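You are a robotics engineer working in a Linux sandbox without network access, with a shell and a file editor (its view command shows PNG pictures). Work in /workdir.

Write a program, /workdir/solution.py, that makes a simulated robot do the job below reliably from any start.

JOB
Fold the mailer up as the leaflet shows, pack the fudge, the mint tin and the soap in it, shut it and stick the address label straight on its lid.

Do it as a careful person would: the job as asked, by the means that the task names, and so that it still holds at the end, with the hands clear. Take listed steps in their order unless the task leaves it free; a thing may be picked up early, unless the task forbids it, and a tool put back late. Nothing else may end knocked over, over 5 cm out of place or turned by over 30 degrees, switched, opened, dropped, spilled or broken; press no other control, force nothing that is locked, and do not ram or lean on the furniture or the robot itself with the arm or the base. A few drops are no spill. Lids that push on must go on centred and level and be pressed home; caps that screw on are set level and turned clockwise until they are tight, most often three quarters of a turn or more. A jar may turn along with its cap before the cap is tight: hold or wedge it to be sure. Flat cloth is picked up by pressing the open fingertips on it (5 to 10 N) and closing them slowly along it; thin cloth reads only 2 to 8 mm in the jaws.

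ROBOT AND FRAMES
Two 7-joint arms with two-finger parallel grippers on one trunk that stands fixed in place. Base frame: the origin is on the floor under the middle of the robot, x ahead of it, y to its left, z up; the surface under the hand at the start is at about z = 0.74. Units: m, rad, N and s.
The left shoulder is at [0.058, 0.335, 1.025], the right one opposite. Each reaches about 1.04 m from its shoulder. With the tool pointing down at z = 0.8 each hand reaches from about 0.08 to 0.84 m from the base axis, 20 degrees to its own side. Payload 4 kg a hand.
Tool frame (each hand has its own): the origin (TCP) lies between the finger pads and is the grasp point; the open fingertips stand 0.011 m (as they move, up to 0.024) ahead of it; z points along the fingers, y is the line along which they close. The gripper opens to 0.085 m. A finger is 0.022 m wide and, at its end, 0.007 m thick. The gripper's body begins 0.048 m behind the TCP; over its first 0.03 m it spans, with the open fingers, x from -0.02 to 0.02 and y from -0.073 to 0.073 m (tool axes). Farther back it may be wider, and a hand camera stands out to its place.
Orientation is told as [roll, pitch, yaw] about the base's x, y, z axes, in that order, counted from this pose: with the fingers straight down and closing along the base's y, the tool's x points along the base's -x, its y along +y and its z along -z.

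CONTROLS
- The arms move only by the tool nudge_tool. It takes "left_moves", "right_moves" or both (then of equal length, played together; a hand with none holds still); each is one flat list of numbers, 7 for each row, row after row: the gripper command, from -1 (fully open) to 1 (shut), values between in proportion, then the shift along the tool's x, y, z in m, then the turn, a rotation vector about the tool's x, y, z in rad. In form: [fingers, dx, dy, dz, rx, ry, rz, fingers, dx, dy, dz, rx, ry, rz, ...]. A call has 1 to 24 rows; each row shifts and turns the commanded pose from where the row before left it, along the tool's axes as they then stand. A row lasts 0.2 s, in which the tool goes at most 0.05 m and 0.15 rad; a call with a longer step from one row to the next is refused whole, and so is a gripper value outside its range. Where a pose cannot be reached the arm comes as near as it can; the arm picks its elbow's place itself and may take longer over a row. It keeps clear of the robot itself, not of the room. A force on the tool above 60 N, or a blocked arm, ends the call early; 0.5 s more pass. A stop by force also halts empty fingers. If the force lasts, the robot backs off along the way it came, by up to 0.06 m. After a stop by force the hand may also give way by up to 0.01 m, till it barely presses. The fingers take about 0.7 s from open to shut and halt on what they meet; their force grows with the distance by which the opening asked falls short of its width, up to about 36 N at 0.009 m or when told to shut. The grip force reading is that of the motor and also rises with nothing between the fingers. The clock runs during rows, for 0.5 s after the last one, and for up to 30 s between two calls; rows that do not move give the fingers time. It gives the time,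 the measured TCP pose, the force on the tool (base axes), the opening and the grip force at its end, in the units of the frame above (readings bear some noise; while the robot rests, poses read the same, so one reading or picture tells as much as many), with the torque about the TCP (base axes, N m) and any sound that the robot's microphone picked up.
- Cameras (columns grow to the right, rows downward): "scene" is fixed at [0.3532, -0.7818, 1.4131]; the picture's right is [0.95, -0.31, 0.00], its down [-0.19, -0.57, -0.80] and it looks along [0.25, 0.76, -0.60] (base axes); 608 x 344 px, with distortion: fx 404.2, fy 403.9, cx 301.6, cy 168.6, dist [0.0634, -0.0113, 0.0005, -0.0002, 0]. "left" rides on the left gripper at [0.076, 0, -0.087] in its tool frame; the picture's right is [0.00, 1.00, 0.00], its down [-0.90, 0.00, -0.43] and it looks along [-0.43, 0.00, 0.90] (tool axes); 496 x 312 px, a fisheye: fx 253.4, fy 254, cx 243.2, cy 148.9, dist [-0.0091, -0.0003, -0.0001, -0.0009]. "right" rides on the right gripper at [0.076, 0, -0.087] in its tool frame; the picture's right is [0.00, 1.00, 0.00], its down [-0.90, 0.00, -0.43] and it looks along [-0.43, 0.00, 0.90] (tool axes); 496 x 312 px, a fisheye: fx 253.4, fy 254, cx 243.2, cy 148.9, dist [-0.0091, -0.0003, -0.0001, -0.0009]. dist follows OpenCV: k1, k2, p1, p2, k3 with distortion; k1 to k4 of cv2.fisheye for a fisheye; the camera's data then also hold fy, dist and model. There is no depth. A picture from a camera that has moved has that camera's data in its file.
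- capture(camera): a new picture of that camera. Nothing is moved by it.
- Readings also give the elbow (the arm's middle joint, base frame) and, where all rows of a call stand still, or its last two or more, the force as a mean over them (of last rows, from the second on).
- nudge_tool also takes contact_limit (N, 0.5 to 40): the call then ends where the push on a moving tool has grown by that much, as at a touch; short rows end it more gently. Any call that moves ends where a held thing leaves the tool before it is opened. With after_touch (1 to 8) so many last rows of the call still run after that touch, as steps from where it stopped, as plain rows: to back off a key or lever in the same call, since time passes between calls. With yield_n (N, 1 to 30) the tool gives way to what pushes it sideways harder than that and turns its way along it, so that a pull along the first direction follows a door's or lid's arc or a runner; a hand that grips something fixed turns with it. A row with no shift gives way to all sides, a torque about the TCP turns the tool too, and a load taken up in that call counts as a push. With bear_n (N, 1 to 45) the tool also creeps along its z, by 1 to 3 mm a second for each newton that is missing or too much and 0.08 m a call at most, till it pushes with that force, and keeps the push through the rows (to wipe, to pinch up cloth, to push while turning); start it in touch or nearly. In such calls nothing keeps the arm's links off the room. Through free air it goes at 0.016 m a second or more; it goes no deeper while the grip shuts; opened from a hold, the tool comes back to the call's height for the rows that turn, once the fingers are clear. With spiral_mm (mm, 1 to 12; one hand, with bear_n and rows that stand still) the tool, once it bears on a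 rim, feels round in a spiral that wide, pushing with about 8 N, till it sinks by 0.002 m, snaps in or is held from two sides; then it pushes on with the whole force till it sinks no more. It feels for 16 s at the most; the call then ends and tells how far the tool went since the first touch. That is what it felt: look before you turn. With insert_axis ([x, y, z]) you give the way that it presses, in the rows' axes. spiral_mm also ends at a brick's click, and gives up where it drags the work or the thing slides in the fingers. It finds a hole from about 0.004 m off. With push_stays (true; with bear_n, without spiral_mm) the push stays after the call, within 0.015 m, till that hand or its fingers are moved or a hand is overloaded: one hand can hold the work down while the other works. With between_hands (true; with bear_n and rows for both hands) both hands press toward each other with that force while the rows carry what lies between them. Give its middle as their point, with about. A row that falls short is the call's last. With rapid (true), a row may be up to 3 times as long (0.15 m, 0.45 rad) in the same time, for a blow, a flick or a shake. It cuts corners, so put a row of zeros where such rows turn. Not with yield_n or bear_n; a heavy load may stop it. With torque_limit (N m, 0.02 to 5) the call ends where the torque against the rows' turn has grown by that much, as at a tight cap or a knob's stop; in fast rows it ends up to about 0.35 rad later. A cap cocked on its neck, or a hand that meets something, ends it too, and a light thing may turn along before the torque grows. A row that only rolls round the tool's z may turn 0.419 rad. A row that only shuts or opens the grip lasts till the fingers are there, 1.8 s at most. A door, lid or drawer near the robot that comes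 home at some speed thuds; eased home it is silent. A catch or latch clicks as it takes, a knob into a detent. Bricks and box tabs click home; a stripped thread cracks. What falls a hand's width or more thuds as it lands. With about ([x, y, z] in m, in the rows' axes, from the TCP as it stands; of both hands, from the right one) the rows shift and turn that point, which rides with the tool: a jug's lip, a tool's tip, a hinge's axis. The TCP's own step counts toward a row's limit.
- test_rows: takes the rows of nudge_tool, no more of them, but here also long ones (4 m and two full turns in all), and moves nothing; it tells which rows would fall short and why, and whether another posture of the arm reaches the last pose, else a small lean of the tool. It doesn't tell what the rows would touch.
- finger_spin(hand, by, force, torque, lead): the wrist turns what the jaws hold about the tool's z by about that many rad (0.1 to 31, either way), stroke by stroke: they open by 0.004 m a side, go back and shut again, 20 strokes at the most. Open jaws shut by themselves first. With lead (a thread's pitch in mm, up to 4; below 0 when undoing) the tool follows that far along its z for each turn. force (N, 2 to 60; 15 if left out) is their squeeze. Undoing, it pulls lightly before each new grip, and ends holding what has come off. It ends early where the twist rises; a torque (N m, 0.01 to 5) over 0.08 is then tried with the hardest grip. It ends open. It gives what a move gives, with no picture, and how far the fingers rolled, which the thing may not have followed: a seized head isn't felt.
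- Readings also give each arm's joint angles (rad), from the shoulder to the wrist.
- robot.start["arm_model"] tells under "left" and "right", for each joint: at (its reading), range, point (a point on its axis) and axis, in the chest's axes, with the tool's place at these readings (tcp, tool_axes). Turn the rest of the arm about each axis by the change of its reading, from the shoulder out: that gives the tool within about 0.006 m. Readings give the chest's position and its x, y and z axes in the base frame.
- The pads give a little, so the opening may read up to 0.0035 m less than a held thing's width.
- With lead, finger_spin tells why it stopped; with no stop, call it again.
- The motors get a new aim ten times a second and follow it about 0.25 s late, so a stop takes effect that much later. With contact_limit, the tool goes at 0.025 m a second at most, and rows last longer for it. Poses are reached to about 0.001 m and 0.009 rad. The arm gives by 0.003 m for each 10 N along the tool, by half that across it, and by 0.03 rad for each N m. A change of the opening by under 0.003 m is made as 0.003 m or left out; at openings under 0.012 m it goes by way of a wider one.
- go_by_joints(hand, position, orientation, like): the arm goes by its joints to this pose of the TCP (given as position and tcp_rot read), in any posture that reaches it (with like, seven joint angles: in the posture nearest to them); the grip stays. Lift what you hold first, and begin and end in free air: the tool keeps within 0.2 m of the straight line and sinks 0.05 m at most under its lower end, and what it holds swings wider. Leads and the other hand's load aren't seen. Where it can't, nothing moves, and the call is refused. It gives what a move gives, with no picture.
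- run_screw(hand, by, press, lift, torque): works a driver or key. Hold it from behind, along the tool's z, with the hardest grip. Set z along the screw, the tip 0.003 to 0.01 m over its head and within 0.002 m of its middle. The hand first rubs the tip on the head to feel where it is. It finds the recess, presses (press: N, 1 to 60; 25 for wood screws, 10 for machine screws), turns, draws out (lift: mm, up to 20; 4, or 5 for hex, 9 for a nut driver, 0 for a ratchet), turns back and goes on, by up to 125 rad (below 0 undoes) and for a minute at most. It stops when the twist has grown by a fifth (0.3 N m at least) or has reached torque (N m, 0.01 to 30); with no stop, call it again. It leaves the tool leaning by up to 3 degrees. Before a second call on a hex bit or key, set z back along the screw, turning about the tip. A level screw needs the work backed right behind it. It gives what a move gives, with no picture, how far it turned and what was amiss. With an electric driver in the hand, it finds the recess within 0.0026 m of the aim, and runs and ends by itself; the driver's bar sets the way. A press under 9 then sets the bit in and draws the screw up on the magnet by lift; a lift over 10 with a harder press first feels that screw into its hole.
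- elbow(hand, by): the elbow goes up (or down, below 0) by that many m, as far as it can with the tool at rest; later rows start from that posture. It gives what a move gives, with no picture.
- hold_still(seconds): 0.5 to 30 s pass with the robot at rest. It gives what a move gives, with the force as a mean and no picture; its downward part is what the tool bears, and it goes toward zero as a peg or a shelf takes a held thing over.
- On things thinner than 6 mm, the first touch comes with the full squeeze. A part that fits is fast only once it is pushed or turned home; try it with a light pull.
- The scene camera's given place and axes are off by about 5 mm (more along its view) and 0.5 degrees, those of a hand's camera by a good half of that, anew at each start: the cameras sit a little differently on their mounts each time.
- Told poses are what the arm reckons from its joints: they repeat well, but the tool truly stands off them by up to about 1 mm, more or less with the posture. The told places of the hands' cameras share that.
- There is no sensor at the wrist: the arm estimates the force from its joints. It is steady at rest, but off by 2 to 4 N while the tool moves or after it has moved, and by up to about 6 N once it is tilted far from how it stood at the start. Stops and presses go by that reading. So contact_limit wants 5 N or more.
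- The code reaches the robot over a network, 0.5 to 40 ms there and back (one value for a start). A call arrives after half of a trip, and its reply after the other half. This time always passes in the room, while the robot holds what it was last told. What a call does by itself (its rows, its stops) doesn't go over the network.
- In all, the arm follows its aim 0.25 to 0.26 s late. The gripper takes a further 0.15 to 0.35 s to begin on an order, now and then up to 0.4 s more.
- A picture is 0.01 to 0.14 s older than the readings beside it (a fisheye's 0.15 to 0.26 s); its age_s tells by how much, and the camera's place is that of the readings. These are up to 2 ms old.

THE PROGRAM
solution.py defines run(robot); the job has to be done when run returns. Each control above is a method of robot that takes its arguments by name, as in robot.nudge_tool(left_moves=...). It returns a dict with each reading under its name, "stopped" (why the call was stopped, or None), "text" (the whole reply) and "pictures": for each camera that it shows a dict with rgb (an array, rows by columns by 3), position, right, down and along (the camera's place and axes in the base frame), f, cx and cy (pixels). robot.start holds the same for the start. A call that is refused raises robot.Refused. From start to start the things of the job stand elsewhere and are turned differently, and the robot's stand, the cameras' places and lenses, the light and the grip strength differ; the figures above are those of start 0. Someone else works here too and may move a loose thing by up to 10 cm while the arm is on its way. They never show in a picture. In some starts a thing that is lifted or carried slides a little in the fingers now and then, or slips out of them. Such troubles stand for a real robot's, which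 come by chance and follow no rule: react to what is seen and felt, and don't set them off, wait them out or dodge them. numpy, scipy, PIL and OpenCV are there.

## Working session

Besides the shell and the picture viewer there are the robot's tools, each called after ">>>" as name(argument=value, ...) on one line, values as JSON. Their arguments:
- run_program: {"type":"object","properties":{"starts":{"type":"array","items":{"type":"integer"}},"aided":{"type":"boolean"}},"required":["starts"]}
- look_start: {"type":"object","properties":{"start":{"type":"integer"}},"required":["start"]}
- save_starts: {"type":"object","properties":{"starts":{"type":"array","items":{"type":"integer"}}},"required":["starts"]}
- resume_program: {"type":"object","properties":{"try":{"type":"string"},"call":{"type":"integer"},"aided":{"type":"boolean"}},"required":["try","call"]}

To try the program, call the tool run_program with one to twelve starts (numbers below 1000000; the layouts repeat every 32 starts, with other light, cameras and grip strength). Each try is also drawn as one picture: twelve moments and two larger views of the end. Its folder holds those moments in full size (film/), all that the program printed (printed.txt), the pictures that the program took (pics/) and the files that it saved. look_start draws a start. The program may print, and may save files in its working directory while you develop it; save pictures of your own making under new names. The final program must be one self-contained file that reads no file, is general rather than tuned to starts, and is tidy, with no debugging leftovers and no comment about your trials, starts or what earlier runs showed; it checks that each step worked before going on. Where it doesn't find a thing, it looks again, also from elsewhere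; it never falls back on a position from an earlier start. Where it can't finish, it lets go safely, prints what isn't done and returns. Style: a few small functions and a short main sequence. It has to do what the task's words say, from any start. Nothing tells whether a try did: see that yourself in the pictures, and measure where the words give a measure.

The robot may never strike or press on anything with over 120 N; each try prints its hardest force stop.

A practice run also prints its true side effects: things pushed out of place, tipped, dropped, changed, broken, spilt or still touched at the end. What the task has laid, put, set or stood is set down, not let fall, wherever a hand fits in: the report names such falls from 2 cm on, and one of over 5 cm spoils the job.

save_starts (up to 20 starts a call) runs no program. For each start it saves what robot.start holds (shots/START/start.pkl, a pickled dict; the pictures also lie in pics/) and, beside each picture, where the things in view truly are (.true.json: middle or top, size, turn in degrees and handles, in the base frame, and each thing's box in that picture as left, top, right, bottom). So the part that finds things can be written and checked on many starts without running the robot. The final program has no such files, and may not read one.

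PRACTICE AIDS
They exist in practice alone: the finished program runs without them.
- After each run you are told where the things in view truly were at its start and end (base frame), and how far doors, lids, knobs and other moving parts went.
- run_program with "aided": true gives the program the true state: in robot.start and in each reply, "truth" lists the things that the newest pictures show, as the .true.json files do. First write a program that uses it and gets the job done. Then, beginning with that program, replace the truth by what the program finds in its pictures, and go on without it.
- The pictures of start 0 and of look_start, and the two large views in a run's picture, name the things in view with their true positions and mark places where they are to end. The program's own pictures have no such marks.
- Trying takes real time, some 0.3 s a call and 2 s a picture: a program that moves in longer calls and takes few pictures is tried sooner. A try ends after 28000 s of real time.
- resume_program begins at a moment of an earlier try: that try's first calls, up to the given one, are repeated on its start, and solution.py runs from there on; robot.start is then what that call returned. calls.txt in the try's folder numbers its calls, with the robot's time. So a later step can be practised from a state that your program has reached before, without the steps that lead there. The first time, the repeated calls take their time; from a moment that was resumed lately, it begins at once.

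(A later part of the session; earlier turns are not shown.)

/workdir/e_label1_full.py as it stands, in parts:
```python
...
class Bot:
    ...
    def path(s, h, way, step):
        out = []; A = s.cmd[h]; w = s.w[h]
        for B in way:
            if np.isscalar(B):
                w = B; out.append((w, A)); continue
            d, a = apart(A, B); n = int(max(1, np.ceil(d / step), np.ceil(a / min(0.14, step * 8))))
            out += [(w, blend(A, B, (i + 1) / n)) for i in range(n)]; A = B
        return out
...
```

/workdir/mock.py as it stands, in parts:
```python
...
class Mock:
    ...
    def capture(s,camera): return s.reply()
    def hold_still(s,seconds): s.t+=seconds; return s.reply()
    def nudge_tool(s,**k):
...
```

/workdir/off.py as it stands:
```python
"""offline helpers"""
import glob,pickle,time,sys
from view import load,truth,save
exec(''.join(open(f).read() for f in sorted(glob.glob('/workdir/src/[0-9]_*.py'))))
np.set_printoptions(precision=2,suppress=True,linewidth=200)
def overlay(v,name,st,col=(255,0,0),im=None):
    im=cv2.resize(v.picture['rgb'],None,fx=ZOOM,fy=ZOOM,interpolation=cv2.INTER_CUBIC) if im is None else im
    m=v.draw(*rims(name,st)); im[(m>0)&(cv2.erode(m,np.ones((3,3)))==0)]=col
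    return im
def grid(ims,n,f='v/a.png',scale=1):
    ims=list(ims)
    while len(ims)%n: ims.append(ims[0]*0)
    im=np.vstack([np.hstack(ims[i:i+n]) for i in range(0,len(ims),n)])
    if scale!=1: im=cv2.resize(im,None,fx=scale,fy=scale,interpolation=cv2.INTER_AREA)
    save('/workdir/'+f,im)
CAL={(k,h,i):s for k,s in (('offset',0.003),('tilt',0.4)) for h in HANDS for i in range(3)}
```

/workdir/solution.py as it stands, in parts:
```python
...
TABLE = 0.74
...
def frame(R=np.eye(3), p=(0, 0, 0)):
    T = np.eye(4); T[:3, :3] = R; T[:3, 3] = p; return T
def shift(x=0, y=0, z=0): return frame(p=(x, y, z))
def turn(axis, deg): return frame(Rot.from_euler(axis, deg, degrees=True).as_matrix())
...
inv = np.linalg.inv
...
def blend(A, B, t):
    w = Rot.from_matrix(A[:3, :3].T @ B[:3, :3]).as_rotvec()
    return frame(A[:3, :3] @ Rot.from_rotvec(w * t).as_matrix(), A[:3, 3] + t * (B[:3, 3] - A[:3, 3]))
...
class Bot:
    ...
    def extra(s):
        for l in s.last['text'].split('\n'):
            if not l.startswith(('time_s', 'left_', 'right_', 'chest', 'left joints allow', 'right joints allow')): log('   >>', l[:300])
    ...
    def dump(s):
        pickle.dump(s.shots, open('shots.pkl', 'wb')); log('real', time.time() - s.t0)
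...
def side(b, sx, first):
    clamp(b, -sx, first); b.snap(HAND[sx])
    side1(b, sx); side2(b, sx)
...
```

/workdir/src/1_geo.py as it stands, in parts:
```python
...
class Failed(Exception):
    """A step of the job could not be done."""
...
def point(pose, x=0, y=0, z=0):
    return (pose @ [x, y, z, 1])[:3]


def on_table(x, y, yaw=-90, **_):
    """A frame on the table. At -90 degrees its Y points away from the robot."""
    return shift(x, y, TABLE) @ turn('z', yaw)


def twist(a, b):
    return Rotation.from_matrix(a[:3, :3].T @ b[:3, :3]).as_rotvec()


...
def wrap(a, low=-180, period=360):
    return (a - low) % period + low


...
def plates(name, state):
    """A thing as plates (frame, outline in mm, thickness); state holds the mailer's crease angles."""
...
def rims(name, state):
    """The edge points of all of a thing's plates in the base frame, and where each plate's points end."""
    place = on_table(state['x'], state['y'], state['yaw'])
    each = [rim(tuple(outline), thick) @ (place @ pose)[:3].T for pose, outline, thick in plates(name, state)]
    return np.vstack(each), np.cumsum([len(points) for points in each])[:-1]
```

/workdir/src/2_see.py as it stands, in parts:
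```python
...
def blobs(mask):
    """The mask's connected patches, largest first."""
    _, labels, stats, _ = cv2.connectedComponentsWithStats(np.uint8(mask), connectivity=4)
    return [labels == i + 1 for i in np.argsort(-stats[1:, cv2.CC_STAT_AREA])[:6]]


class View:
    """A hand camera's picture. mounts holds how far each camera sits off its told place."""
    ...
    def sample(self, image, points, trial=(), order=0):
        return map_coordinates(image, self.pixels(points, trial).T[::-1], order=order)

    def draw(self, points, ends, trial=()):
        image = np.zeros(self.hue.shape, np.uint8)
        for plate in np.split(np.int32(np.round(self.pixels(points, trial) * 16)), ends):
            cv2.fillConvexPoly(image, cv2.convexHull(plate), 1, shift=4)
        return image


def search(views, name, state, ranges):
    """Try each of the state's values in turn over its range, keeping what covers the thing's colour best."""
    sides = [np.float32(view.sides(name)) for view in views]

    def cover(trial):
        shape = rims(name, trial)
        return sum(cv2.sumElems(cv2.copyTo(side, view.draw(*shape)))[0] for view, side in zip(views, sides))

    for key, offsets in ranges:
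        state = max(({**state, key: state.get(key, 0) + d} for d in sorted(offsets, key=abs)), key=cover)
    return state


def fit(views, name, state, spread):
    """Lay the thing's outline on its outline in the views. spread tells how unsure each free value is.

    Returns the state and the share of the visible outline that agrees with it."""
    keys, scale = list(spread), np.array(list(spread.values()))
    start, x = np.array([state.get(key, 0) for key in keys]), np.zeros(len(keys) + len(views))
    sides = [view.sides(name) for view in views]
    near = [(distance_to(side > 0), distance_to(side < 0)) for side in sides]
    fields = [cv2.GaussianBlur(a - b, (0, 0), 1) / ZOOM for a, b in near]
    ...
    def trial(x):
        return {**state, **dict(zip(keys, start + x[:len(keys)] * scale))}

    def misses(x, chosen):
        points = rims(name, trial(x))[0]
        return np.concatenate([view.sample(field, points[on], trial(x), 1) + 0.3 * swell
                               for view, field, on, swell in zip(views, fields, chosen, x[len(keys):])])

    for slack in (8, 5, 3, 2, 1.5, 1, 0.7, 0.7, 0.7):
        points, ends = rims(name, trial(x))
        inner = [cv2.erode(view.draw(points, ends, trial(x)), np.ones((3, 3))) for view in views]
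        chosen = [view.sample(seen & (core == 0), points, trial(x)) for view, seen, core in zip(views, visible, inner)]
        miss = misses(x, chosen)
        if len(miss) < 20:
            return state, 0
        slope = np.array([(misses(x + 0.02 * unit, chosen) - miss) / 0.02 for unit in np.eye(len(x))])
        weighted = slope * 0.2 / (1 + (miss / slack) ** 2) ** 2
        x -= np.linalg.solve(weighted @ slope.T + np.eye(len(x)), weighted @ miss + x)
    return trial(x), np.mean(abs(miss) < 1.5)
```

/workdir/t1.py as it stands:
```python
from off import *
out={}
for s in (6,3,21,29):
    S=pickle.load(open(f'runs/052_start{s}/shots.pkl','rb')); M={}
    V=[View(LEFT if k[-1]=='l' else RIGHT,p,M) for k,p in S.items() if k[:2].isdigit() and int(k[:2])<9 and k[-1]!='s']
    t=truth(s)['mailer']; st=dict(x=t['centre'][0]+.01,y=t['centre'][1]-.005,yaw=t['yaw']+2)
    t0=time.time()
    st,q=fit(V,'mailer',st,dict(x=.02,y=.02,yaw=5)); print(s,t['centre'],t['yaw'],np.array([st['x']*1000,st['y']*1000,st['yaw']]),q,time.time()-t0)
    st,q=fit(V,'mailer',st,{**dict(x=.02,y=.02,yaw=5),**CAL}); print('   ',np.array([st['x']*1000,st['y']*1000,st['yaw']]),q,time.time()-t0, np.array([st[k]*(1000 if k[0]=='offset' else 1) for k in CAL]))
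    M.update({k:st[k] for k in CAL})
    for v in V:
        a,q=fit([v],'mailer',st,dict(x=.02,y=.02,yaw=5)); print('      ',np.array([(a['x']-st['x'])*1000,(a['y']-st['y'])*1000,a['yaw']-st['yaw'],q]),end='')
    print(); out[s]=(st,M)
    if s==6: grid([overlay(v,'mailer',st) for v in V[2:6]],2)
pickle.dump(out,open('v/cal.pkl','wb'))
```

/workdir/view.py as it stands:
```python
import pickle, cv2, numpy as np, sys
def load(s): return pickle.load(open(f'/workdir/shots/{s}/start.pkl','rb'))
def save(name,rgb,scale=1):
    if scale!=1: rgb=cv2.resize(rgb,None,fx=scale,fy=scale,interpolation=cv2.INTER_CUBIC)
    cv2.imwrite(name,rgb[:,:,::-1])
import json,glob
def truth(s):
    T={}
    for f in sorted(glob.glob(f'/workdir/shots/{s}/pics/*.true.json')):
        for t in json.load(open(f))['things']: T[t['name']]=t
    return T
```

View /workdir/v/a.png

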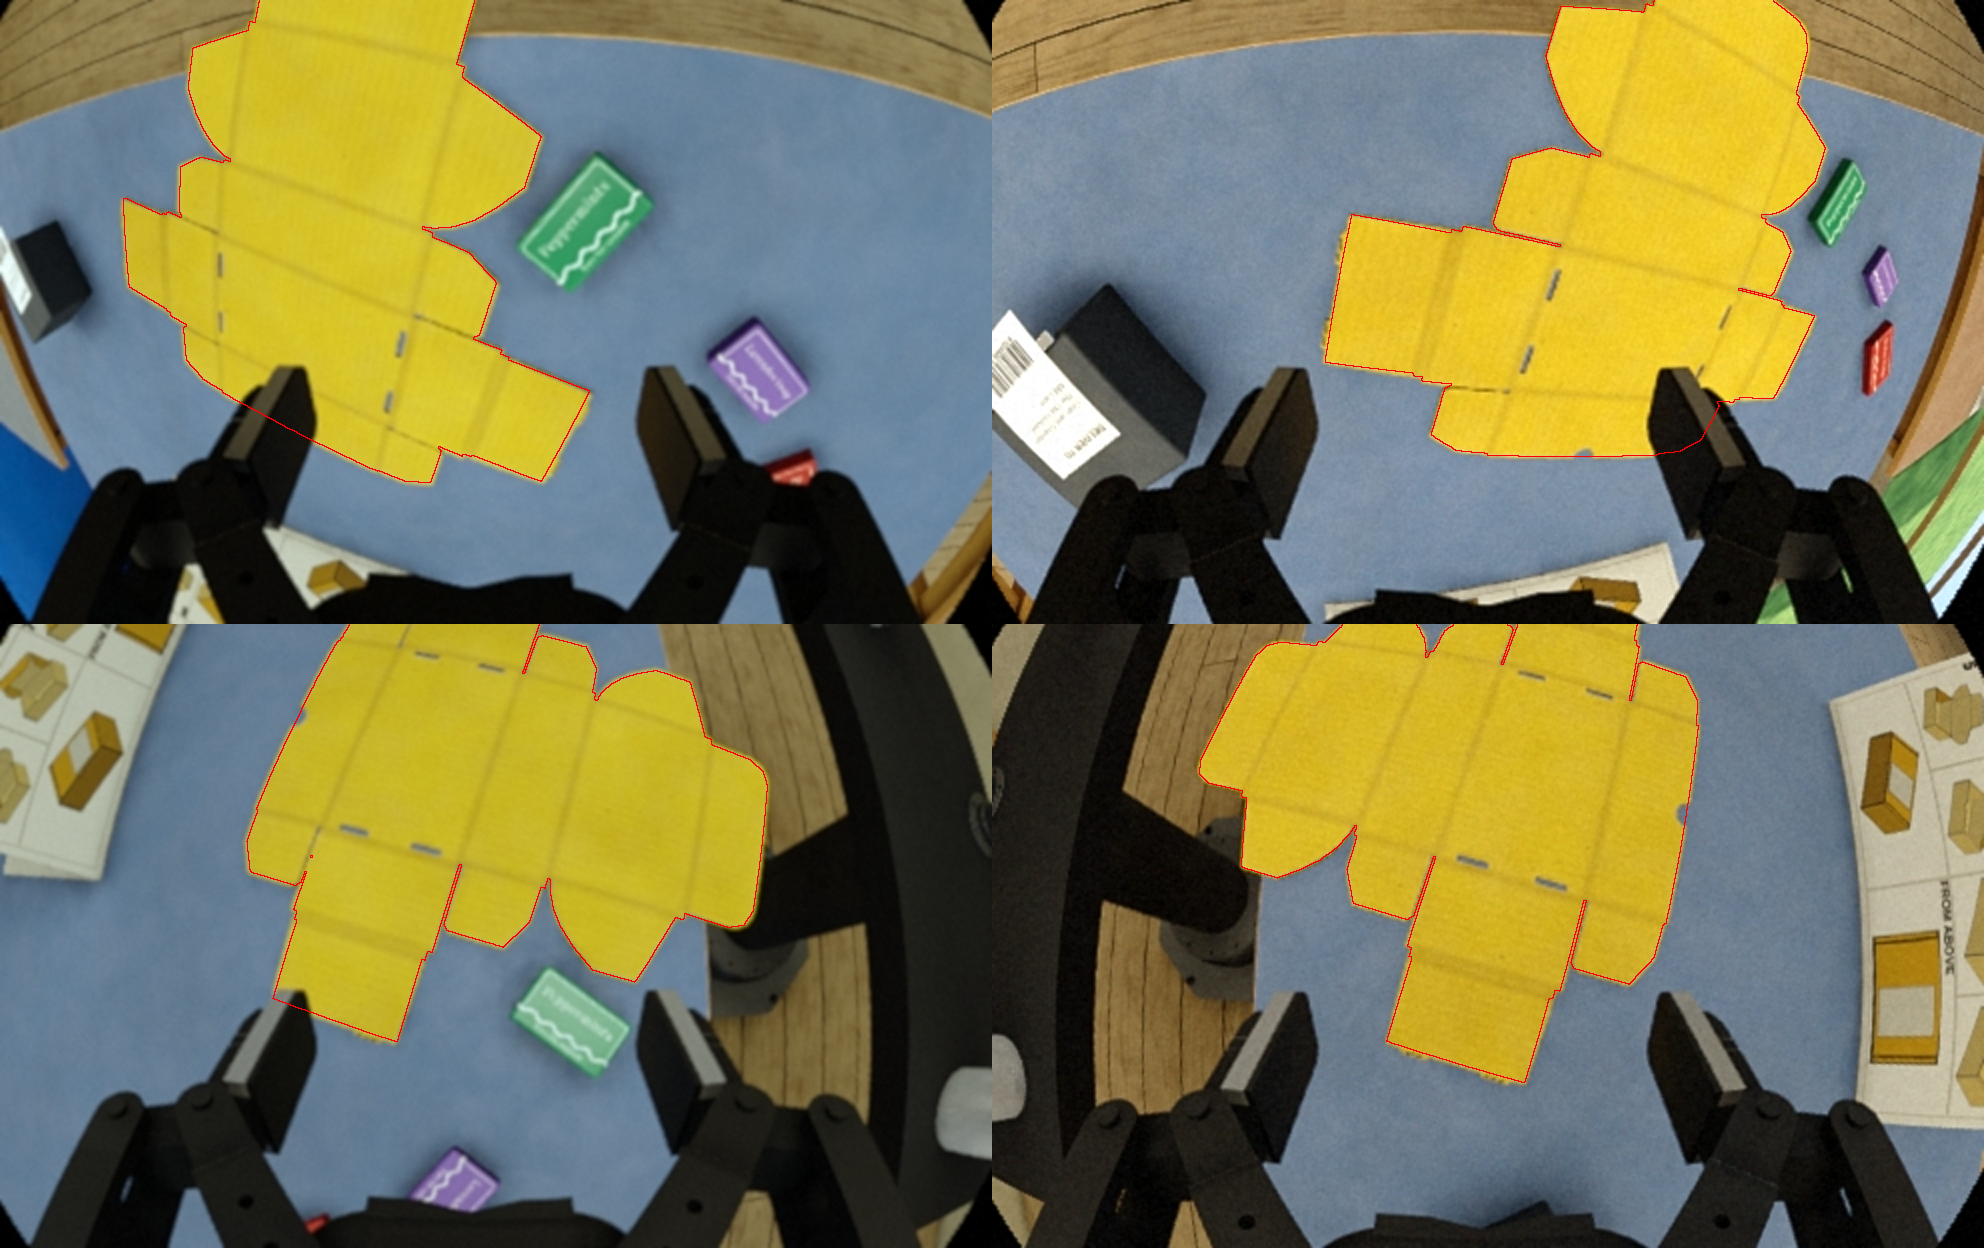

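```bash
cd /workdir && python3 - <<'E'
import re
s=open('src/2_see.py').read()
s=s.replace("inner = [cv2.erode(view.draw(points, ends, trial(x)), np.ones((3, 3))) for view in views]",
"inner = [cv2.erode(cv2.dilate(view.draw(points, ends, trial(x)), np.ones((7, 7))), np.ones((9, 9)))\n                 for view in views]")
open('src/2_see.py','w').write(s)
E
python3 t1.py | grep -v '^      '
cat > t2.py <<'E'
from off import *
import collections
C=pickle.load(open('v/cal.pkl','rb')); R=collections.defaultdict(list)
P=plates('mailer',{})
for s,(st,M) in C.items():
    S=pickle.load(open(f'runs/052_start{s}/shots.pkl','rb'))
    V=[View(LEFT if k[-1]=='l' else RIGHT,p,M) for k,p in S.items() if k[:2].isdigit() and 2<int(k[:2])<9]
    B=on_table(st['x'],st['y'],st['yaw'])
    for v in V:
        rgb=np.float32(v.picture['rgb']); Y=cv2.resize(rgb[...,0]-rgb[...,2],None,fx=2,fy=2)
        for i,(T,o,th) in enumerate(P):
            o=np.array(o)/1000; c=o.mean(0)
            for j in range(len(o)):
                a,b=o[j],o[(j+1)%len(o)]; n=np.array([(b-a)[1],-(b-a)[0]])/norm(b-a); n*=np.sign(n@(a-c))
                for t in (.42,.5,.58) if i in(6,13) else (.25,.35,.65,.75):
                    d=np.linspace(-.007,.007,57); best=[]
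                    for z in(-th/2,th/2):
                        Q=np.array([point(B@T,*(a+t*(b-a)+k*n),z) for k in d[[0,-1]]]); Q=np.linspace(*Q,57)
                        y=v.sample(Y,Q,order=1)
                        if y[0]<110 or y[-1]>-15: break
                        best.append(-7+14*np.mean((y-y[-1])/(y[0]-y[-1])))
                    if len(best)==2: R[i,j,tuple(np.round(point(T,*(a+b)/2)[:2]*1000).astype(int).tolist())].append(min(best))
print('; '.join(f'{k[2]}:{np.median(r):.1f}' for k,r in sorted(R.items()) if len(r)>15))
E
python3 t2.py
```

```text
6 [0.63, -0.032, 0.741] 74.0 [630.38 -33.43  73.91] 0.4896755162241888 0.5632970333099365
    [629.7  -32.14  73.63] 0.7811070448307411 1.340268850326538 [ 3.89  2.   -6.07 -1.41  1.93 -1.24 -0.05  0.24  0.18 -0.11 -0.13  0.04]
3 [0.498, -0.136, 0.741] -15.0 [ 498.73 -135.86  -14.85] 0.6296718322698268 0.5257253646850586
    [ 498.91 -136.    -14.74] 0.8989202848610154 1.4299778938293457 [ 2.38  1.01  4.94 -0.16 -0.26 -0.37 -0.02  0.23 -0.27 -0.05  0.06 -0.05]
21 [0.505, -0.048, 0.741] -54.0 [508.01 -49.63 -53.78] 0.7783541617543033 0.5888328552246094
    [506.29 -47.46 -53.63] 0.9179696896800578 1.352963924407959 [-0.87  0.01  6.14  0.22 -1.45 -2.39  0.18  0.1  -0.08  0.18  0.03 -0.16]
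29 [0.521, 0.125, 0.741] -160.0 [ 518.16  123.33 -159.93] 0.6041070964387835 0.7246832847595215
    [ 521.9   124.41 -160.11] 0.8752587991718427 1.7182533740997314 [ 0.28  3.25  2.81 -1.23  4.05  0.73  0.06  0.02 -0.05 -0.06  0.12  0.18]
(82, 264):0.7; (79, 292):1.2; (0, 305):1.2; (-68, 302):1.9; (-78, 292):1.7; (-81, 264):1.1; (0, -127):1.2; (-171, 56):1.0; (-171, -55):1.5; (-207, 53):1.2; (-240, 0):2.1; (-207, -53):1.9; (-102, 136):0.6; (-115, 144):0.6; (-128, 155):0.6; (-139, 170):0.8; (-146, 198):1.4; (-116, 226):0.8; (-148, -87):1.7; (-136, -116):1.5; (-109, -124):1.0; (-148, 87):2.1; (-136, 116):1.2; (-109, 124):0.5; (171, -56):1.3; (171, 56):0.9; (207, -53):1.9; (240, 0):1.6; (207, 53):1.4; (102, 136):0.8; (115, 144):0.8; (128, 155):0.7; (139, 170):0.9; (146, 198):0.8; (116, 226):0.8; (148, -87):1.3; (136, -116):1.3; (110, -124):1.2; (148, 87):1.6; (136, 116):1.0; (110, 124):0.5
```

```bash
cd /workdir && sed -i 's/return trial(x), np.mean(abs(miss) < 1.5)/return trial(x), np.mean(abs(miss) < 3)/' src/2_see.py && cat >> src/2_see.py <<'E'

GRID = np.mgrid[0.2:1.2:0.004, -0.8:0.9:0.004].transpose(1, 2, 0)
PLACE = {'x': 0.02, 'y': 0.02, 'yaw': 5}


def from_above(views, name, z=0):
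    """Which cells of GRID, at this height over the table, show the thing's colour in any of the views."""
    cells = np.c_[GRID.reshape(-1, 2), np.full(GRID.size // 2, TABLE + z)]
    return np.any([view.sample(view.mask(name), cells) for view in views], 0).reshape(GRID.shape[:2])


def track(views, name, state, creases=(), reach=0.03, swing=10):
    """Find a thing near its last state, with the angles of these creases. None if it isn't there."""
    steps = np.linspace(-1, 1, 21)
    place = [('x', reach * steps), ('y', reach * steps), ('yaw', swing * steps)]
    for _ in range(2):
        state = search(views, name, state, [(key, np.arange(0, 126, 5) - state.get(key, 0)) for key in creases] + place)
    state, agreement = fit(views, name, state, {**PLACE, **dict.fromkeys(creases, 8)})
    log('   track', name, round(agreement, 2))  # DEV
    return state if agreement > 0.7 else None


def find(views, name, state=()):
    """Find a thing anywhere on the table. None if it isn't seen."""
    z = {'mailer': 0, 'label': FEEDER_HEIGHT}.get(name, GOODS_HEIGHT)
    table = cv2.convexHull(np.float32(GRID[blobs(from_above(views, 'table'))[0]]))
    mask = cv2.medianBlur(np.uint8(from_above(views, name, z)), 5)
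    for blob in blobs(mask):
        x, y = GRID[blob].mean(0)
        if cv2.pointPolygonTest(table, (x, y), False) < 0 or not 80 < blob.sum() < (1e5 if name == 'mailer' else 800):
            continue
        centred = [point(on_table(x, y, yaw), 0, -0.05 * (name == 'mailer')) for yaw in range(0, 360, 6)]
        tries = [dict(state, x=p[0], y=p[1], yaw=6 * i) for i, p in enumerate(centred)]
        found = track(views, name, max(tries, key=coverage(views, name)))
        if found:
            return found
    return None

E
python3 - <<'E'
s=open('/workdir/src/2_see.py').read()
a=s.index('def search('); b=s.index('def fit(')
s=s[:a]+'''def coverage(views, name):
    """A function that tells how well the thing, in a given state, covers its colour and nothing else."""
    sides = [np.float32(view.sides(name)) for view in views]

    def score(state):
        shape = rims(name, state)
        return sum(cv2.sumElems(cv2.copyTo(side, view.draw(*shape)))[0] for view, side in zip(views, sides))
    return score


'''+s[b:]
s=s.replace('''    steps = np.linspace(-1, 1, 21)
    place = [('x', reach * steps), ('y', reach * steps), ('yaw', swing * steps)]
    for _ in range(2):
        state = search(views, name, state, [(key, np.arange(0, 126, 5) - state.get(key, 0)) for key in creases] + place)
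''','''    score, span = coverage(views, name), {'x': 0.03, 'y': 0.03, 'yaw': 10}
    for key in [*span, *creases] * 2:
        now = state.get(key, 0)
        values = now + span[key] * np.linspace(-1, 1, 15) if key in span else range(0, 126, 5)
        state = max(({**state, key: v} for v in sorted(values, key=lambda v: abs(v - now))), key=score)
''').replace("creases=(), reach=0.03, swing=10","creases=()")
open('/workdir/src/2_see.py','w').write(s)
E
cat > src/3_arms.py <<'E'

# ---------------------------------------------------------------- moving

OPEN, SHUT = 0.085, 0.0
DOWN = turn('y', 180)
POSTURES = {LEFT: [-0.3, 0.55, -0.9, 1.5, 0.45, 1.35, 2.5], RIGHT: [-0.3, 0.55, -0.9, 1.5, 0.45, 1.35, 2.5]}


def tip_ahead(opening):
    """How far the fingertips stand ahead of the TCP."""
    return np.sqrt(0.0575 ** 2 - (opening / 2 - 0.0057) ** 2) - 0.033


def tip(x=0, y=0, z=0, spin=0, lean_x=0, lean_y=0, opening=SHUT):
    """The tool's pose with the fingertips at x, y, z and the wrist leaning toward X and Y.

    With no spin the fingers close along X and the camera is on the -Y side."""
    return (shift(x, y, z) @ turn('x', -lean_y) @ turn('y', lean_x) @ turn('z', spin + 90) @ DOWN
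            @ shift(z=-tip_ahead(opening)))


def back(pose, by):
    return pose @ shift(z=-by)


def up(pose, by):
    return shift(z=by) @ pose


class Bot:
    """The robot, with what it was last told and what it knows of the mailer."""

    def __init__(self, robot):
        self.robot, self.reading, self.heard = robot, robot.start, ''
        self.aim = {hand: self.pose(hand) for hand in HANDS}
        self.opening = dict.fromkeys(HANDS, OPEN)
        self.mounts, self.mailer = {}, {}

    @property
    def box(self):
        return on_table(self.mailer['x'], self.mailer['y'], self.mailer['yaw'])

    def read(self, hand, what):
        return self.reading[f'{HANDS[hand]}_{what}']

    def pose(self, hand):
        return frame(Rotation.from_euler('xyz', self.read(hand, 'tcp_rot')).as_matrix(), self.read(hand, 'position')) @ DOWN

    def rows(self, hand, way, step):
        """Cut a way of poses and openings into (opening, pose) rows of at most step m."""
        rows, opening, last = [], self.opening[hand], self.aim[hand]
        for goal in way:
            opening, goal = (goal, last) if np.isscalar(goal) else (opening, goal)
            n = int(np.ceil(max(1, norm(point(goal) - point(last)) / step, norm(twist(last, goal)) / min(0.14, 8 * step))))
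            rows += [(opening, blend(last, goal, (i + 1) / n)) for i in range(n)]
            last = goal
        return rows

    def move(self, ways, step=0.04):
        """Move the hands together, each along its way. A row that falls a little short doesn't end the move."""
        todo = {hand: self.rows(hand, way, step) for hand, way in ways.items()}
        while any(todo.values()):
            count, moves = min(24, max(map(len, todo.values()))), {}
            for hand, rows in todo.items():
                moves[HANDS[hand] + '_moves'] = numbers = []
                for i in range(count):
                    self.opening[hand], goal = rows[i] if i < len(rows) else (self.opening[hand], self.aim[hand])
                    numbers += map(float, [1 - 2 * self.opening[hand] / OPEN, *point(inv(self.aim[hand]) @ goal),
                                           *twist(self.aim[hand], goal)])
                    self.aim[hand] = goal
            self.reading = self.robot.nudge_tool(**moves)
            text, stopped = self.reading['text'], self.reading['stopped']
            self.heard += ' '.join(re.findall(r'heard:.*', text))
            if stopped or 'out of reach' in text:
                self.aim.update({hand: self.pose(hand) for hand in todo})
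                row = re.search(r'in row (\d+)', text)
                if not (row and 'left the tool' in (stopped or '')):
                    raise Failed(stopped or 'a pose is out of reach')
                for hand, rows in todo.items():
                    rest = rows[int(row[1]) - 1:] or rows[-1:]
                    todo[hand] = rest and [(rest[0][0], p) for _, p in self.rows(hand, [rest[0][1]], step)] + rest[1:]
            else:
                todo = {hand: rows[count:] for hand, rows in todo.items()}

    def go(self, hand, *way, step=0.04):
        self.move({hand: way}, step)

    def wait(self, seconds):
        self.reading = self.robot.hold_still(seconds=seconds)

    def views(self, *hands):
        self.wait(0.5)
        return [View(hand, self.robot.capture(camera=HANDS[hand])['pictures'][HANDS[hand]], self.mounts)
                for hand in hands or HANDS]

    def unwind(self, hand, pose):
        """Go to a pose in free air with the elbow out and the wrist's whole turn ahead."""
        angles = Rotation.from_matrix((pose @ DOWN)[:3, :3]).as_euler('xyz')
        self.reading = self.robot.go_by_joints(hand=HANDS[hand], position=point(pose).tolist(),
                                               orientation=angles.tolist(), like=POSTURES[hand])
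        self.aim[hand] = self.pose(hand)

    def perch(self, hand):
        """Where a hand waits beside the mailer, with its camera on it."""
        return on_table(self.mailer['x'], self.mailer['y']) @ tip(hand * 0.25, -0.02, 0.25, 0, hand * 28)

    def park(self, *hands):
        self.move({hand: [self.perch(hand)] for hand in hands or HANDS})

    def look(self, *creases, hands=tuple(HANDS)):
        """Measure where the mailer is, and the angles of these creases."""
        for height in (0, 0.08):
            self.move({hand: [up(self.perch(hand), height)] for hand in hands})
            views = self.views(*hands)
            state = track(views, 'mailer', self.mailer, creases) or find(views, 'mailer', self.mailer)
            if state:
                self.mailer = state
                return views
        raise Failed('the mailer is not seen')

E
cat > src/4_lay.py <<'E'

# ---------------------------------------------------------------- laying the work out

SHOULDER = np.array([0.058, 0.335, 1.025])
MIDDLE, RADIUS = shift(y=0.05), 0.275


def overview(hand, y=0.28):
    return on_table(0.44, 0.03) @ tip(hand * y, 0, 0.36)


def locate(bot, name, hand):
    """Look for a thing from above, then from other places."""
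    for y in (0.28, 0.42, 0.16):
        bot.go(hand, overview(hand, y))
        found = find(bot.views(hand), name)
        if found:
            return found
    raise Failed(f'the {name} is not seen')


def calibrate(bot):
    """See the flat blank from several sides, to learn its place and how the cameras sit on the hands."""
    mounts = {(kind, hand, i): spread for kind, spread in (('offset', 0.003), ('tilt', 0.4))
              for hand in HANDS for i in range(3)}
    for _ in range(3):
        bot.move({hand: [OPEN, overview(hand)] for hand in HANDS})
        views = bot.views()
        bot.mailer = find(views, 'mailer') or locate(bot, 'mailer', LEFT)
        middle = on_table(*point(bot.box @ MIDDLE)[:2])
        tour = {h: [middle @ tip(h * 0.2, -0.06, 0.2, 0, h * 20), middle @ tip(h * 0.2, 0, 0.24, -h * 90, h * 35),
                    middle @ tip(h * 0.14, 0, 0.22, -h * 180, h * 10, -20)] for h in HANDS}
        for stop in range(3):
            bot.move({hand: [tour[hand][stop]] for hand in HANDS})
            views += bot.views()
        bot.move({hand: [tour[hand][1], overview(hand)] for hand in HANDS})
        state, agreement = fit(views, 'mailer', bot.mailer, {**PLACE, **mounts})
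        log('   calibrate', agreement, np.array([state[k] * (1000 if k[0] == 'offset' else 1) for k in mounts]))  # DEV
        if agreement > 0.85:
            bot.mounts.update({key: state.pop(key) for key in mounts})
            bot.mailer = state
            return views
    raise Failed('the blank could not be measured')


def plan(bot, views):
    """Choose where the mailer is worked on: clear of the table's edge, the leaflet and the feeder."""
    label = find(views[1:2], 'label') or locate(bot, 'label', RIGHT)
    feeder = max(point(on_table(**label), x, y)[1] for x in (-0.06, 0.06) for y in (-0.026, 0.092))
    y = max(0.03, feeder + 0.375)
    blue = from_above(views[:2], 'table')
    table = GRID[blobs(cv2.medianBlur(np.uint8(blue), 5))[0]]
    bot.edge, bot.end = np.percentile(table[:, 0], 0.5), np.percentile(table[:, 1], 99.5)
    covered = blue | from_above(views[:2], 'mailer')
    leaflet = GRID[blobs(cv2.erode(np.uint8(~covered & (GRID[..., 0] > bot.edge + 0.35)
                                            & (abs(GRID[..., 1] - y) < 0.2)), np.ones((3, 3))))[0]]
    room = np.min(leaflet[:, 0] - np.sqrt(RADIUS ** 2 - (leaflet[:, 1] - y) ** 2)) - 0.06
    x = max(0.52, bot.edge + 0.07)
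    bot.flat_place, bot.place = on_table(min(max(0.5, bot.edge + 0.07), room), y), on_table(x, y)
    log('   plan', np.array([bot.edge, bot.end, room, feeder, y]) * 1000)  # DEV


def leeway(bot, spots):
    """How far spots on the table lie from where the blank and the left hand will pass."""
    way = np.linspace(point(bot.box @ MIDDLE), point(bot.flat_place @ MIDDLE), 10)[:, None, :2]
    return np.minimum(norm(spots - way, axis=2).min(0) - RADIUS, norm(spots - point(bot.place, -0.28)[:2], axis=1) - 0.06)


def grip(name, state, lean):
    """The left hand's pose and spin for a grip across one of the goods, leaning along it. None if too far."""
    for spin in sorted(wrap(state['yaw'] + half, -5) for half in (0, 180)):
        pose = on_table(state['x'], state['y'], spin - 90) @ tip(z=0.0055, lean_y=lean, opening=GOODS[name][1])
        if spin < 250 and 0.27 < norm(point(pose, z=-0.3095) - SHOULDER) < 0.715:
            return pose, spin
    return None


def far_grip(name, state):
    """Like grip, with the wrist leaning toward the shoulder as far as the reach needs."""
    spin, place = wrap(state['yaw'], 10, 180), point(on_table(**state), z=0.007)
    out = (place - SHOULDER) * [1, 1, 0]
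    tilt = cv2.Rodrigues(np.cross(out, [0, 0, 1]) / norm(out) * np.clip((norm(out) - 0.69) / 0.33, 0, 0.5))[0]
    return frame(tilt, place) @ tip(spin=spin - 90, opening=GOODS[name][1]), spin


def swing(bot, hand, goal, spin):
    """The way to a pose with this spin that turns the wrist the way it can go."""
    now = bot.aim[hand]
    was = -hand * wrap(-hand * np.degrees(np.arctan2(-now[1, 0] - now[0, 1], now[1, 1] - now[0, 0])), -70)
    unspun = frame((turn('z', was - spin) @ goal)[:3, :3], point(goal))
    steps = [(blend(now, unspun, t), t * (spin - was)) for t in (1 / 3, 2 / 3, 1)]
    return [frame((turn('z', a) @ pose)[:3, :3], point(pose)) for pose, a in steps]


def pick(bot, name, choose):
    """Take one of the goods with the left hand and lift it a little. Returns its frame in the hand's."""
    for _ in range(4):
        state = locate(bot, name, LEFT)
        for height in (0.12, 0.035):
            choice = state and choose(name, state)
            if choice:
                bot.go(LEFT, GOODS[name][1] + 0.022, *swing(bot, LEFT, up(choice[0], height), choice[1]))
                state = track(bot.views(LEFT), name, state)
        choice = state and choose(name, state)
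        if choice:
            bot.go(LEFT, *swing(bot, LEFT, up(choice[0], 0.025), choice[1]))
            bot.go(LEFT, choice[0], step=0.01)
            bot.go(LEFT, GOODS[name][1] - 0.002)
            bot.go(LEFT, up(choice[0], 0.019), step=0.01)
            return state
        bot.go(LEFT, *swing(bot, LEFT, overview(LEFT), 0))
    raise Failed(f'the {name} could not be taken')


def put_aside(bot, name, others):
    """Move one of the goods to the nearest spot that is out of the way and within reach."""
    size, spots = norm(GOODS[name]) / 2, GRID[::3, ::3].reshape(-1, 2)
    reach = norm(spots - SHOULDER[:2], axis=1)
    slack = np.min([leeway(bot, spots) - 0.01, spots[:, 0] - bot.edge, bot.end - spots[:, 1], reach - 0.3, 0.72 - reach]
                   + [norm(spots - [s['x'], s['y']], axis=1) - norm(GOODS[n]) / 2 - 0.02 for n, s in others.items()], 0)
    state = pick(bot, name, far_grip)
    free = spots[(slack > size) & (spots[:, 1] > point(bot.place)[1])]
    if not len(free):
        raise Failed(f'there is no room for the {name}')
    by = min(free - [state['x'], state['y']], key=norm)
    there = shift(*by) @ bot.aim[LEFT]
    bot.go(LEFT, there, step=0.025)
    bot.go(LEFT, up(there, -0.019), step=0.008)
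    bot.go(LEFT, GOODS[name][1] + 0.02)
    bot.go(LEFT, up(there, 0.08))
    bot.go(LEFT, *swing(bot, LEFT, overview(LEFT), 0))


def make_room(bot):
    for _ in range(8):
        bot.go(LEFT, overview(LEFT))
        views = bot.views(LEFT)
        goods = {name: find(views, name) or locate(bot, name, LEFT) for name in GOODS}
        log('   goods', goods)  # DEV
        near = [name for name in GOODS if leeway(bot, rims(name, goods[name])[0][:, :2]).min() < 0]
        if not near:
            return
        name = max(near, key=lambda name: goods[name]['y'])
        put_aside(bot, name, {other: state for other, state in goods.items() if other != name})
    raise Failed('the goods are in the way')


def slide(bot, goal, *creases):
    """Slide and turn the mailer to a place, under a fingertip of each hand."""
    for _ in range(10):
        now, to = bot.box @ MIDDLE, goal @ MIDDLE
        angle = np.degrees(twist(now, to)[2])
        if norm(point(bot.box) - point(goal)) < 0.012 and abs(angle) < 3:
            return
        angle = 0 if norm(point(now) - point(to)) > 0.04 and abs(angle) > 10 else np.clip(angle, -70, 70)
        to = frame((now @ turn('z', angle))[:3, :3], point(to))
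        across = on_table(*point(bot.box, 0, 0.005)[:2], -90 - angle / 2)
        tips = {h: on_table(*point(across, h * 0.12)[:2]) @ tip(0, 0, CARD + 0.0042, 0, h * 15, -12) for h in HANDS}
        bot.move({hand: [SHUT, back(tips[hand], 0.12), back(tips[hand], 0.01)] for hand in HANDS})
        bot.move({hand: [up(tips[hand], -0.003)] for hand in HANDS}, step=0.005)
        count = int(2 + abs(angle) / 8)
        bot.move({hand: [shift(*point(blend(now, to, t) @ inv(now) @ across, hand * 0.12) - point(across, hand * 0.12))
                         @ bot.aim[hand] for t in np.linspace(0, 1.08, count)[1:]] for hand in HANDS}, step=0.025)
        bot.move({hand: [back(bot.aim[hand], 0.12)] for hand in HANDS})
        bot.look(*creases)
    raise Failed('the mailer does not slide into place')

E
cat > hook.py <<'E'

# ======================================================== DEV
import sys, time, pickle, traceback
np.set_printoptions(precision=1, suppress=True, linewidth=200)
LOG = open('log.txt', 'w'); MOV = open('moves.txt', 'w'); SHOTS = []; TR = {}; SEEN = {}; CALLS = [0]
def short(v):
    if isinstance(v, dict): return '{' + ' '.join(f'{k}:{short(x)}' for k, x in v.items()) + '}'
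    return f'{v:.4g}' if isinstance(v, float) else str(v)
def log(*a):
    for f in (LOG, MOV): print(*map(short, a), file=f, flush=True)
KEY = {'front wall': ('wall', -1), 'back wall': ('wall', 1), 'lid': ('lid',), 'tuck flap': ('flap',)}
for _s, _n in HANDS.items():
    KEY.update({f'{_n} front ear': ('ear', _s, -1), f'{_n} back ear': ('ear', _s, 1), f'{_n} outer wall': ('outer', _s), f'{_n} wall top': ('top', _s), f'{_n} inner wall': ('inner', _s), f'{_n} lid wing': ('wing', _s)})
def nm(k): return {('wall', -1): 'F', ('wall', 1): 'B', ('lid',): 'Lid', ('flap',): 'T'}.get(k) or 'L R'[k[1] + 1] + ('f b'[k[2] + 1] if len(k) > 2 else '') + k[0][0]
class Spy:
    def __init__(s, robot): s.r = robot; s.start = robot.start; s.Refused = robot.Refused; s.told = {}; s.t = 0
    def __getattr__(s, name):
        def call(**k):
            r = getattr(s.r, name)(**k); CALLS[0] += 1; s.t = r.get('time_s', s.t)
            T = {t['name']: t for t in r.get('truth', [])}; TR.update(T)
            if name != 'capture': SEEN.clear()
            SEEN.update(T)
            f = sys._getframe(1); w = []
            while f and len(w) < 2:
                if f.f_code.co_name not in ('move', 'go', 'wait', 'views', '<lambda>', 'look2'): w.append(f'{f.f_code.co_name}:{f.f_lineno}')
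                f = f.f_back
            if name == 'capture':
                SHOTS.append(dict(r['pictures'][k['camera']], truth=r.get('truth'), cam=k['camera'], t=s.t, call=CALLS[0], where=w[0])); return r
            o = f"{CALLS[0]} {'<'.join(w)} t{s.t:.0f}"
            for h, n in HANDS.items():
                if n + '_moves' in k or k.get('hand') == n:
                    o += f" {n[0]}:e" + ','.join(f'{v:.0f}' for v in (r[n + '_position'] - point(BOT.aim[h])) * 1000) + ' F' + ','.join(f'{v:.0f}' for v in r[n + '_ft_force']) + f" w{r[n + '_opening'] * 1000:.0f} g{r[n + '_grip_force']:.0f}"
                    o += ' J' + ','.join(f'{v:.1f}' for v in r[n + '_joint angles'])
            if 'mailer' in T:
                m = T['mailer']; v = (*m['centre'][:2], m['yaw'], m['tilt'])
                if v != s.told.get('m'): o += f' | {v}'; s.told['m'] = v
            for n, t in T.items():
                if 'now' in t and abs(t['now'] - s.told.get(n, 0)) > 0.9: o += f" {nm(KEY[n[7:]])}={t['now']:.0f}"; s.told[n] = t['now']
            print(o, file=MOV, flush=True)
            for l in r['text'].split('\n'):
                if not l.startswith(('time_s', 'left_', 'right_', 'chest', 'left joints allow', 'right joints allow')): log(f'   >> {CALLS[0]}', w[0], l[:200])
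            return r
        return call
_look = Bot.look
def look2(s, *creases, **k):
    try: return _look(s, *creases, **k)
    finally:
        m = s.mailer; o = f"  look {CALLS[0]} t{s.robot.t:.0f} ({m['x'] * 1000:.0f},{m['y'] * 1000:.0f},{wrap(m['yaw']):.1f})"
        if 'mailer' in SEEN: t = SEEN['mailer']; o += f" err {(m['x'] - t['centre'][0]) * 1000:.1f},{(m['y'] - t['centre'][1]) * 1000:.1f},{wrap(m['yaw'] - t['yaw']):.1f}"
        true = {KEY[n[7:]]: t['now'] for n, t in SEEN.items() if 'now' in t}
        log(o, *[f"{nm(c)}={m.get(c, 0):.0f}" + (f'/{true[c]:.0f}' if c in true else '') for c in creases])
        for p in SHOTS[-len(k.get('hands', HANDS)):]: p.update(state=dict(m), creases=creases)
Bot.look = look2
_init = Bot.__init__
def init2(s, robot):
    global BOT
    BOT = s; _init(s, Spy(robot))
    if RESUME: s.__dict__.update(pickle.loads(RESUME)); CALLS[0] = s.calls
Bot.__init__ = init2
def mark(name):
    BOT.calls = CALLS[0]; log(f'== {name} call {CALLS[0]} t{BOT.robot.t:.0f}')
    pickle.dump({k: v for k, v in BOT.__dict__.items() if k not in ('robot', 'reading')}, open(f'state{CALLS[0]}.pkl', 'wb'))
_run = run
def run(robot):
    t0 = time.time()
    try: _run(robot)
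    except Exception: log(traceback.format_exc()[-700:])
    finally: mark('end'); pickle.dump((SHOTS, BOT.mounts), open('shots2.pkl', 'wb')); log('real', time.time() - t0)
E
cat > mk2 <<'E'
#!/usr/bin/env python3
"""mk2 [final] [resume=TRY:CALL] [extra.py ...]"""
import sys,glob
s=''.join(open(f).read() for f in sorted(glob.glob('/workdir/src/[0-9]_*.py')))
if 'final' in sys.argv: s=''.join(l for l in s.splitlines(True) if not l.rstrip().endswith('# DEV')).rstrip()+'\n'
else:
    R=None
    for a in sys.argv[1:]:
        if a.startswith('resume='): t,c=a[7:].split(':'); R=open(f'/workdir/runs/{t}/state{c}.pkl','rb').read()
        else: s+=open(a).read()
    s+=f'\nRESUME = {R!r}\n'+open('/workdir/hook.py').read()
open('/workdir/solution.py','w').write(s); compile(s,'solution.py','exec'); print(s.count('\n'),'lines')
E
chmod +x mk2
cat > x1.py <<'E'
def run(robot):
    bot = Bot(robot)
    for hand in HANDS: bot.unwind(hand, overview(hand))
    plan(bot, calibrate(bot)); mark('planned')
    make_room(bot); mark('room')
    bot.look(); slide(bot, bot.flat_place); mark('slid')
E
cat > t3.py <<'E'
from off import *
log=print
C=pickle.load(open('v/cal.pkl','rb'))
for s,(st,M) in C.items():
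    S=pickle.load(open(f'runs/052_start{s}/shots.pkl','rb')); T=truth(s)
    V=[View(LEFT,S['00l'],M),View(RIGHT,S['01r'],M)]
    for n,v in (('mailer',V),('label',V[1:]),*[(g,V[:1]) for g in GOODS]):
        log=lambda *a: print(a[-1],end=' ')
        t0=time.time(); f=find(v,n); t=T['address label' if n=='label' else n]
        print(n,f and np.array([(f['x']-t['centre'][0])*1e3,(f['y']-t['centre'][1])*1e3,wrap(f['yaw']-t['yaw'],-90,180),time.time()-t0]),end=' | ')
    class B: pass
    log=print; b=B(); plan(b,V)
E
python3 t3.py
```

```text
Traceback (most recent call last):
  File "/workdir/t3.py", line 9, in <module>
    t0=time.time(); f=find(v,n); t=T['address label' if n=='label' else n]
                      ~~~~^^^^^
  File "<string>", line 275, in find
  File "<string>", line 260, in track
NameError: name 'log' is not defined
```

```bash
cd /workdir && sed -i 's/^import glob,pickle,time,sys/import glob,pickle,time,sys,builtins\nbuiltins.log=lambda *a:None/' off.py && sed -i 's/ log=/ builtins.log=/; /^log=print/d' t3.py && python3 t3.py
python3 - <<'E'
import sys; sys.path.insert(0,'/workdir')
from view import *
m=load(15)['arm_model']
for h in m: print(h,np.round(m[h]['at'],2),np.round(m[h]['axis'],2).tolist()) if h in('left','right') else 0
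E
```

```text
0.91 mailer [-0.66 -0.3  -0.39  1.03] | 0.76 label [388.77 173.43  54.68   0.26] | 1.0 mint tin [-1.32 -1.21  0.04  0.26] | 0.95 soap [ 1.29  0.63 -6.01  0.25] | 1.0 fudge [2.57 1.59 0.3  0.28] |    track label 0.76
   plan [ 408.    636.    629.38 -258.14  116.86]
0.97 mailer [0.42 0.28 0.15 0.93] | 1.0 label [-0.37 -0.57 -0.35  0.18] | mint tin None | 1.0 soap [0.35 0.31 0.02 0.18] | 1.0 fudge [ 2.28 -0.7  -0.41  0.18] |    track label 1.0
   plan [ 308.    -32.    386.47 -287.46   87.54]
0.99 mailer [1.35 0.57 0.35 0.86] | 0.6 1.0 label [0.15 0.25 0.32 0.47] | 0.99 mint tin [4.11 0.54 0.13 0.25] | 1.0 soap [ 1.68  0.41 -0.21  0.26] | 1.0 fudge [0.28 0.13 0.65 0.23] |    track label 0.6
   track label 1.0
   plan [ 308.    688.    398.44 -302.92   72.08]
0.94 mailer [ 0.74 -1.07 -0.01  0.9 ] | 1.0 label [ 1.06 -0.98  0.13  0.25] | 1.0 mint tin [ 2.1  -1.37 -0.05  0.24] | 1.0 soap [0.74 0.04 0.37 0.24] | 1.0 fudge [ 1.34 -1.02 -1.14  0.24] |    track label 1.0
   plan [ 360.    736.    573.   -223.45  151.55]
left [-0.45  0.78 -1.25  1.43  0.74  1.45  2.35] [[0.0, 0.0, -1.0], [-0.43, 0.9, 0.0], [0.63, 0.31, 0.71], [0.47, 0.58, -0.67], [0.7, -0.7, -0.12], [0.71, 0.7, 0.0], [-0.0, 0.0, -1.0]]
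right [ 0.09  0.39 -0.61  1.47  0.23  1.35  2.42] [[0.0, 0.0, 1.0], [-0.09, 1.0, 0.0], [-0.38, -0.04, -0.92], [-0.6, 0.77, 0.22], [-0.74, -0.64, 0.22], [-0.66, 0.75, -0.0], [-0.0, 0.0, 1.0]]
```

```bash
cd /workdir && python3 - <<'E'
s=open('src/2_see.py').read()
a=s.index('def track(')
s=s[:a]+'''def table_top(views):
    """The cells of GRID where the table is seen."""
    blue = from_above(views, 'table')
    return blue & blobs(cv2.medianBlur(np.uint8(blue | from_above(views, 'mailer')), 9))[0]


def track(views, name, state, creases=(), least=0.7):
    """Find a thing near its last state, with the angles of these creases. None if it isn't there."""
    score, span = coverage(views, name), {'x': 0.03, 'y': 0.03, 'yaw': 10}
    for key in [*span, *creases] * 2:
        now = state.get(key, 0)
        values = now + span[key] * np.linspace(-1, 1, 15) if key in span else range(0, 126, 5)
        state = max(({**state, key: v} for v in sorted(values, key=lambda v: abs(v - now))), key=score)
    state, agreement = fit(views, name, state, {**PLACE, **dict.fromkeys(creases, 8)})
    log('   track', name, round(agreement, 2)) if agreement < 0.9 else 0  # DEV
    return state if agreement > least else None


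def find(views, name, state=()):
    """Find a thing anywhere on the table. None if it isn't seen."""
    table = GRID[table_top(views)]
    z = {'mailer': 0, 'label': FEEDER_HEIGHT}.get(name, GOODS_HEIGHT)
    for blob in blobs(cv2.medianBlur(np.uint8(from_above(views, name, z)), 5)):
        middle = GRID[blob].mean(0)
        if blob.sum() > 60 and np.all((table.min(0) < middle) & (middle < table.max(0))):
            places = {yaw: point(on_table(*middle, yaw), 0, -0.05 * (name == 'mailer')) for yaw in range(-180, 180, 6)}
            guess = max((dict(state, x=p[0], y=p[1], yaw=yaw) for yaw, p in places.items()), key=coverage(views, name))
            found = track(views, name, guess, least=0.82)
            if found:
                return found if name == 'mailer' else {**found, 'yaw': wrap(found['yaw'], -180, 180)}
    return None

'''
open('src/2_see.py','w').write(s)
s=open('src/4_lay.py').read()
s=s.replace("on_table(0.44, 0.03) @ tip(hand * y, 0, 0.36)","on_table(0.36, 0.03) @ tip(hand * y, 0, 0.44, lean_y=-13)").replace("y=0.28)","y=0.3)").replace("(0.28, 0.42, 0.16)","(0.3, 0.42, 0.16)")
a=s.index("    blue = from_above(views[:2]"); b=s.index("    room =")
s=s[:a]+'''    top = table_top(views)
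    bot.edge, bot.end = np.percentile(GRID[top, 0], 0.5), np.percentile(GRID[top, 1], 99.5)
    behind = (GRID[..., 0] > bot.edge + 0.3) & (abs(GRID[..., 1] - y) < 0.2) & ~top & ~from_above(views, 'mailer')
    leaflet = GRID[blobs(cv2.morphologyEx(np.uint8(behind), cv2.MORPH_OPEN, np.ones((4, 4))))[0]]
'''+s[b:]
s=s.replace("- 0.06\n    x = max","- 0.055\n    x = max")
open('src/4_lay.py','w').write(s)
E
sed -i "s/plan(b,V)/plan(b,V+[View(LEFT if k[-1]=='l' else RIGHT,p,M) for k,p in S.items() if k[:2].isdigit() and 2<int(k[:2])<9])/" t3.py; python3 t3.py; ./mk2 x1.py
cat > lg2 <<'E'
#!/bin/sh
cd /workdir; p=${1:-$(ls runs | tail -1 | cut -c1-3)}; for d in runs/$p*; do echo "#### $d"; cat $d/log.txt; tail -5 $d/printed.txt; done
E
chmod +x lg2
```

```text
mailer [-0.66 -0.3  -0.39  0.65] | 0.59 0.76 label [-0.32  0.12  0.22  0.45] | mint tin [-1.32 -1.21  0.04  0.18] | soap [ 1.29  0.63 -6.01  0.18] | fudge [2.57 1.59 0.3  0.19] |    track label 0.59
   track label 0.76
   plan [ 408.    640.    626.18 -368.51   30.  ]
mailer [0.42 0.28 0.15 0.62] | 0.67 0.65 label [-0.37 -0.57 -0.35  0.44] | mint tin None | soap [0.35 0.31 0.02 0.18] | fudge [ 2.28 -0.7  -0.41  0.17] |    track label 0.67
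   track label 0.65
   plan [ 308.    640.    453.27 -321.8    53.2 ]
mailer [1.35 0.57 0.35 0.64] | 0.6 label [0.15 0.25 0.32 0.3 ] | mint tin [4.11 0.54 0.13 0.16] | soap [ 1.68  0.41 -0.21  0.17] | fudge [0.28 0.13 0.65 0.17] |    track label 0.6
   plan [ 308.    692.    534.   -328.37   46.63]
mailer [ 0.74 -1.07 -0.01  0.55] | 0.6 label [ 1.06 -0.98  0.13  0.27] | mint tin [ 2.1  -1.37 -0.05  0.16] | soap [0.74 0.04 0.37 0.16] | fudge [ 1.34 -1.02 -1.14  0.16] |    track label 0.6
   plan [ 360.    736.    574.33 -183.61  191.39]
644 lines
```

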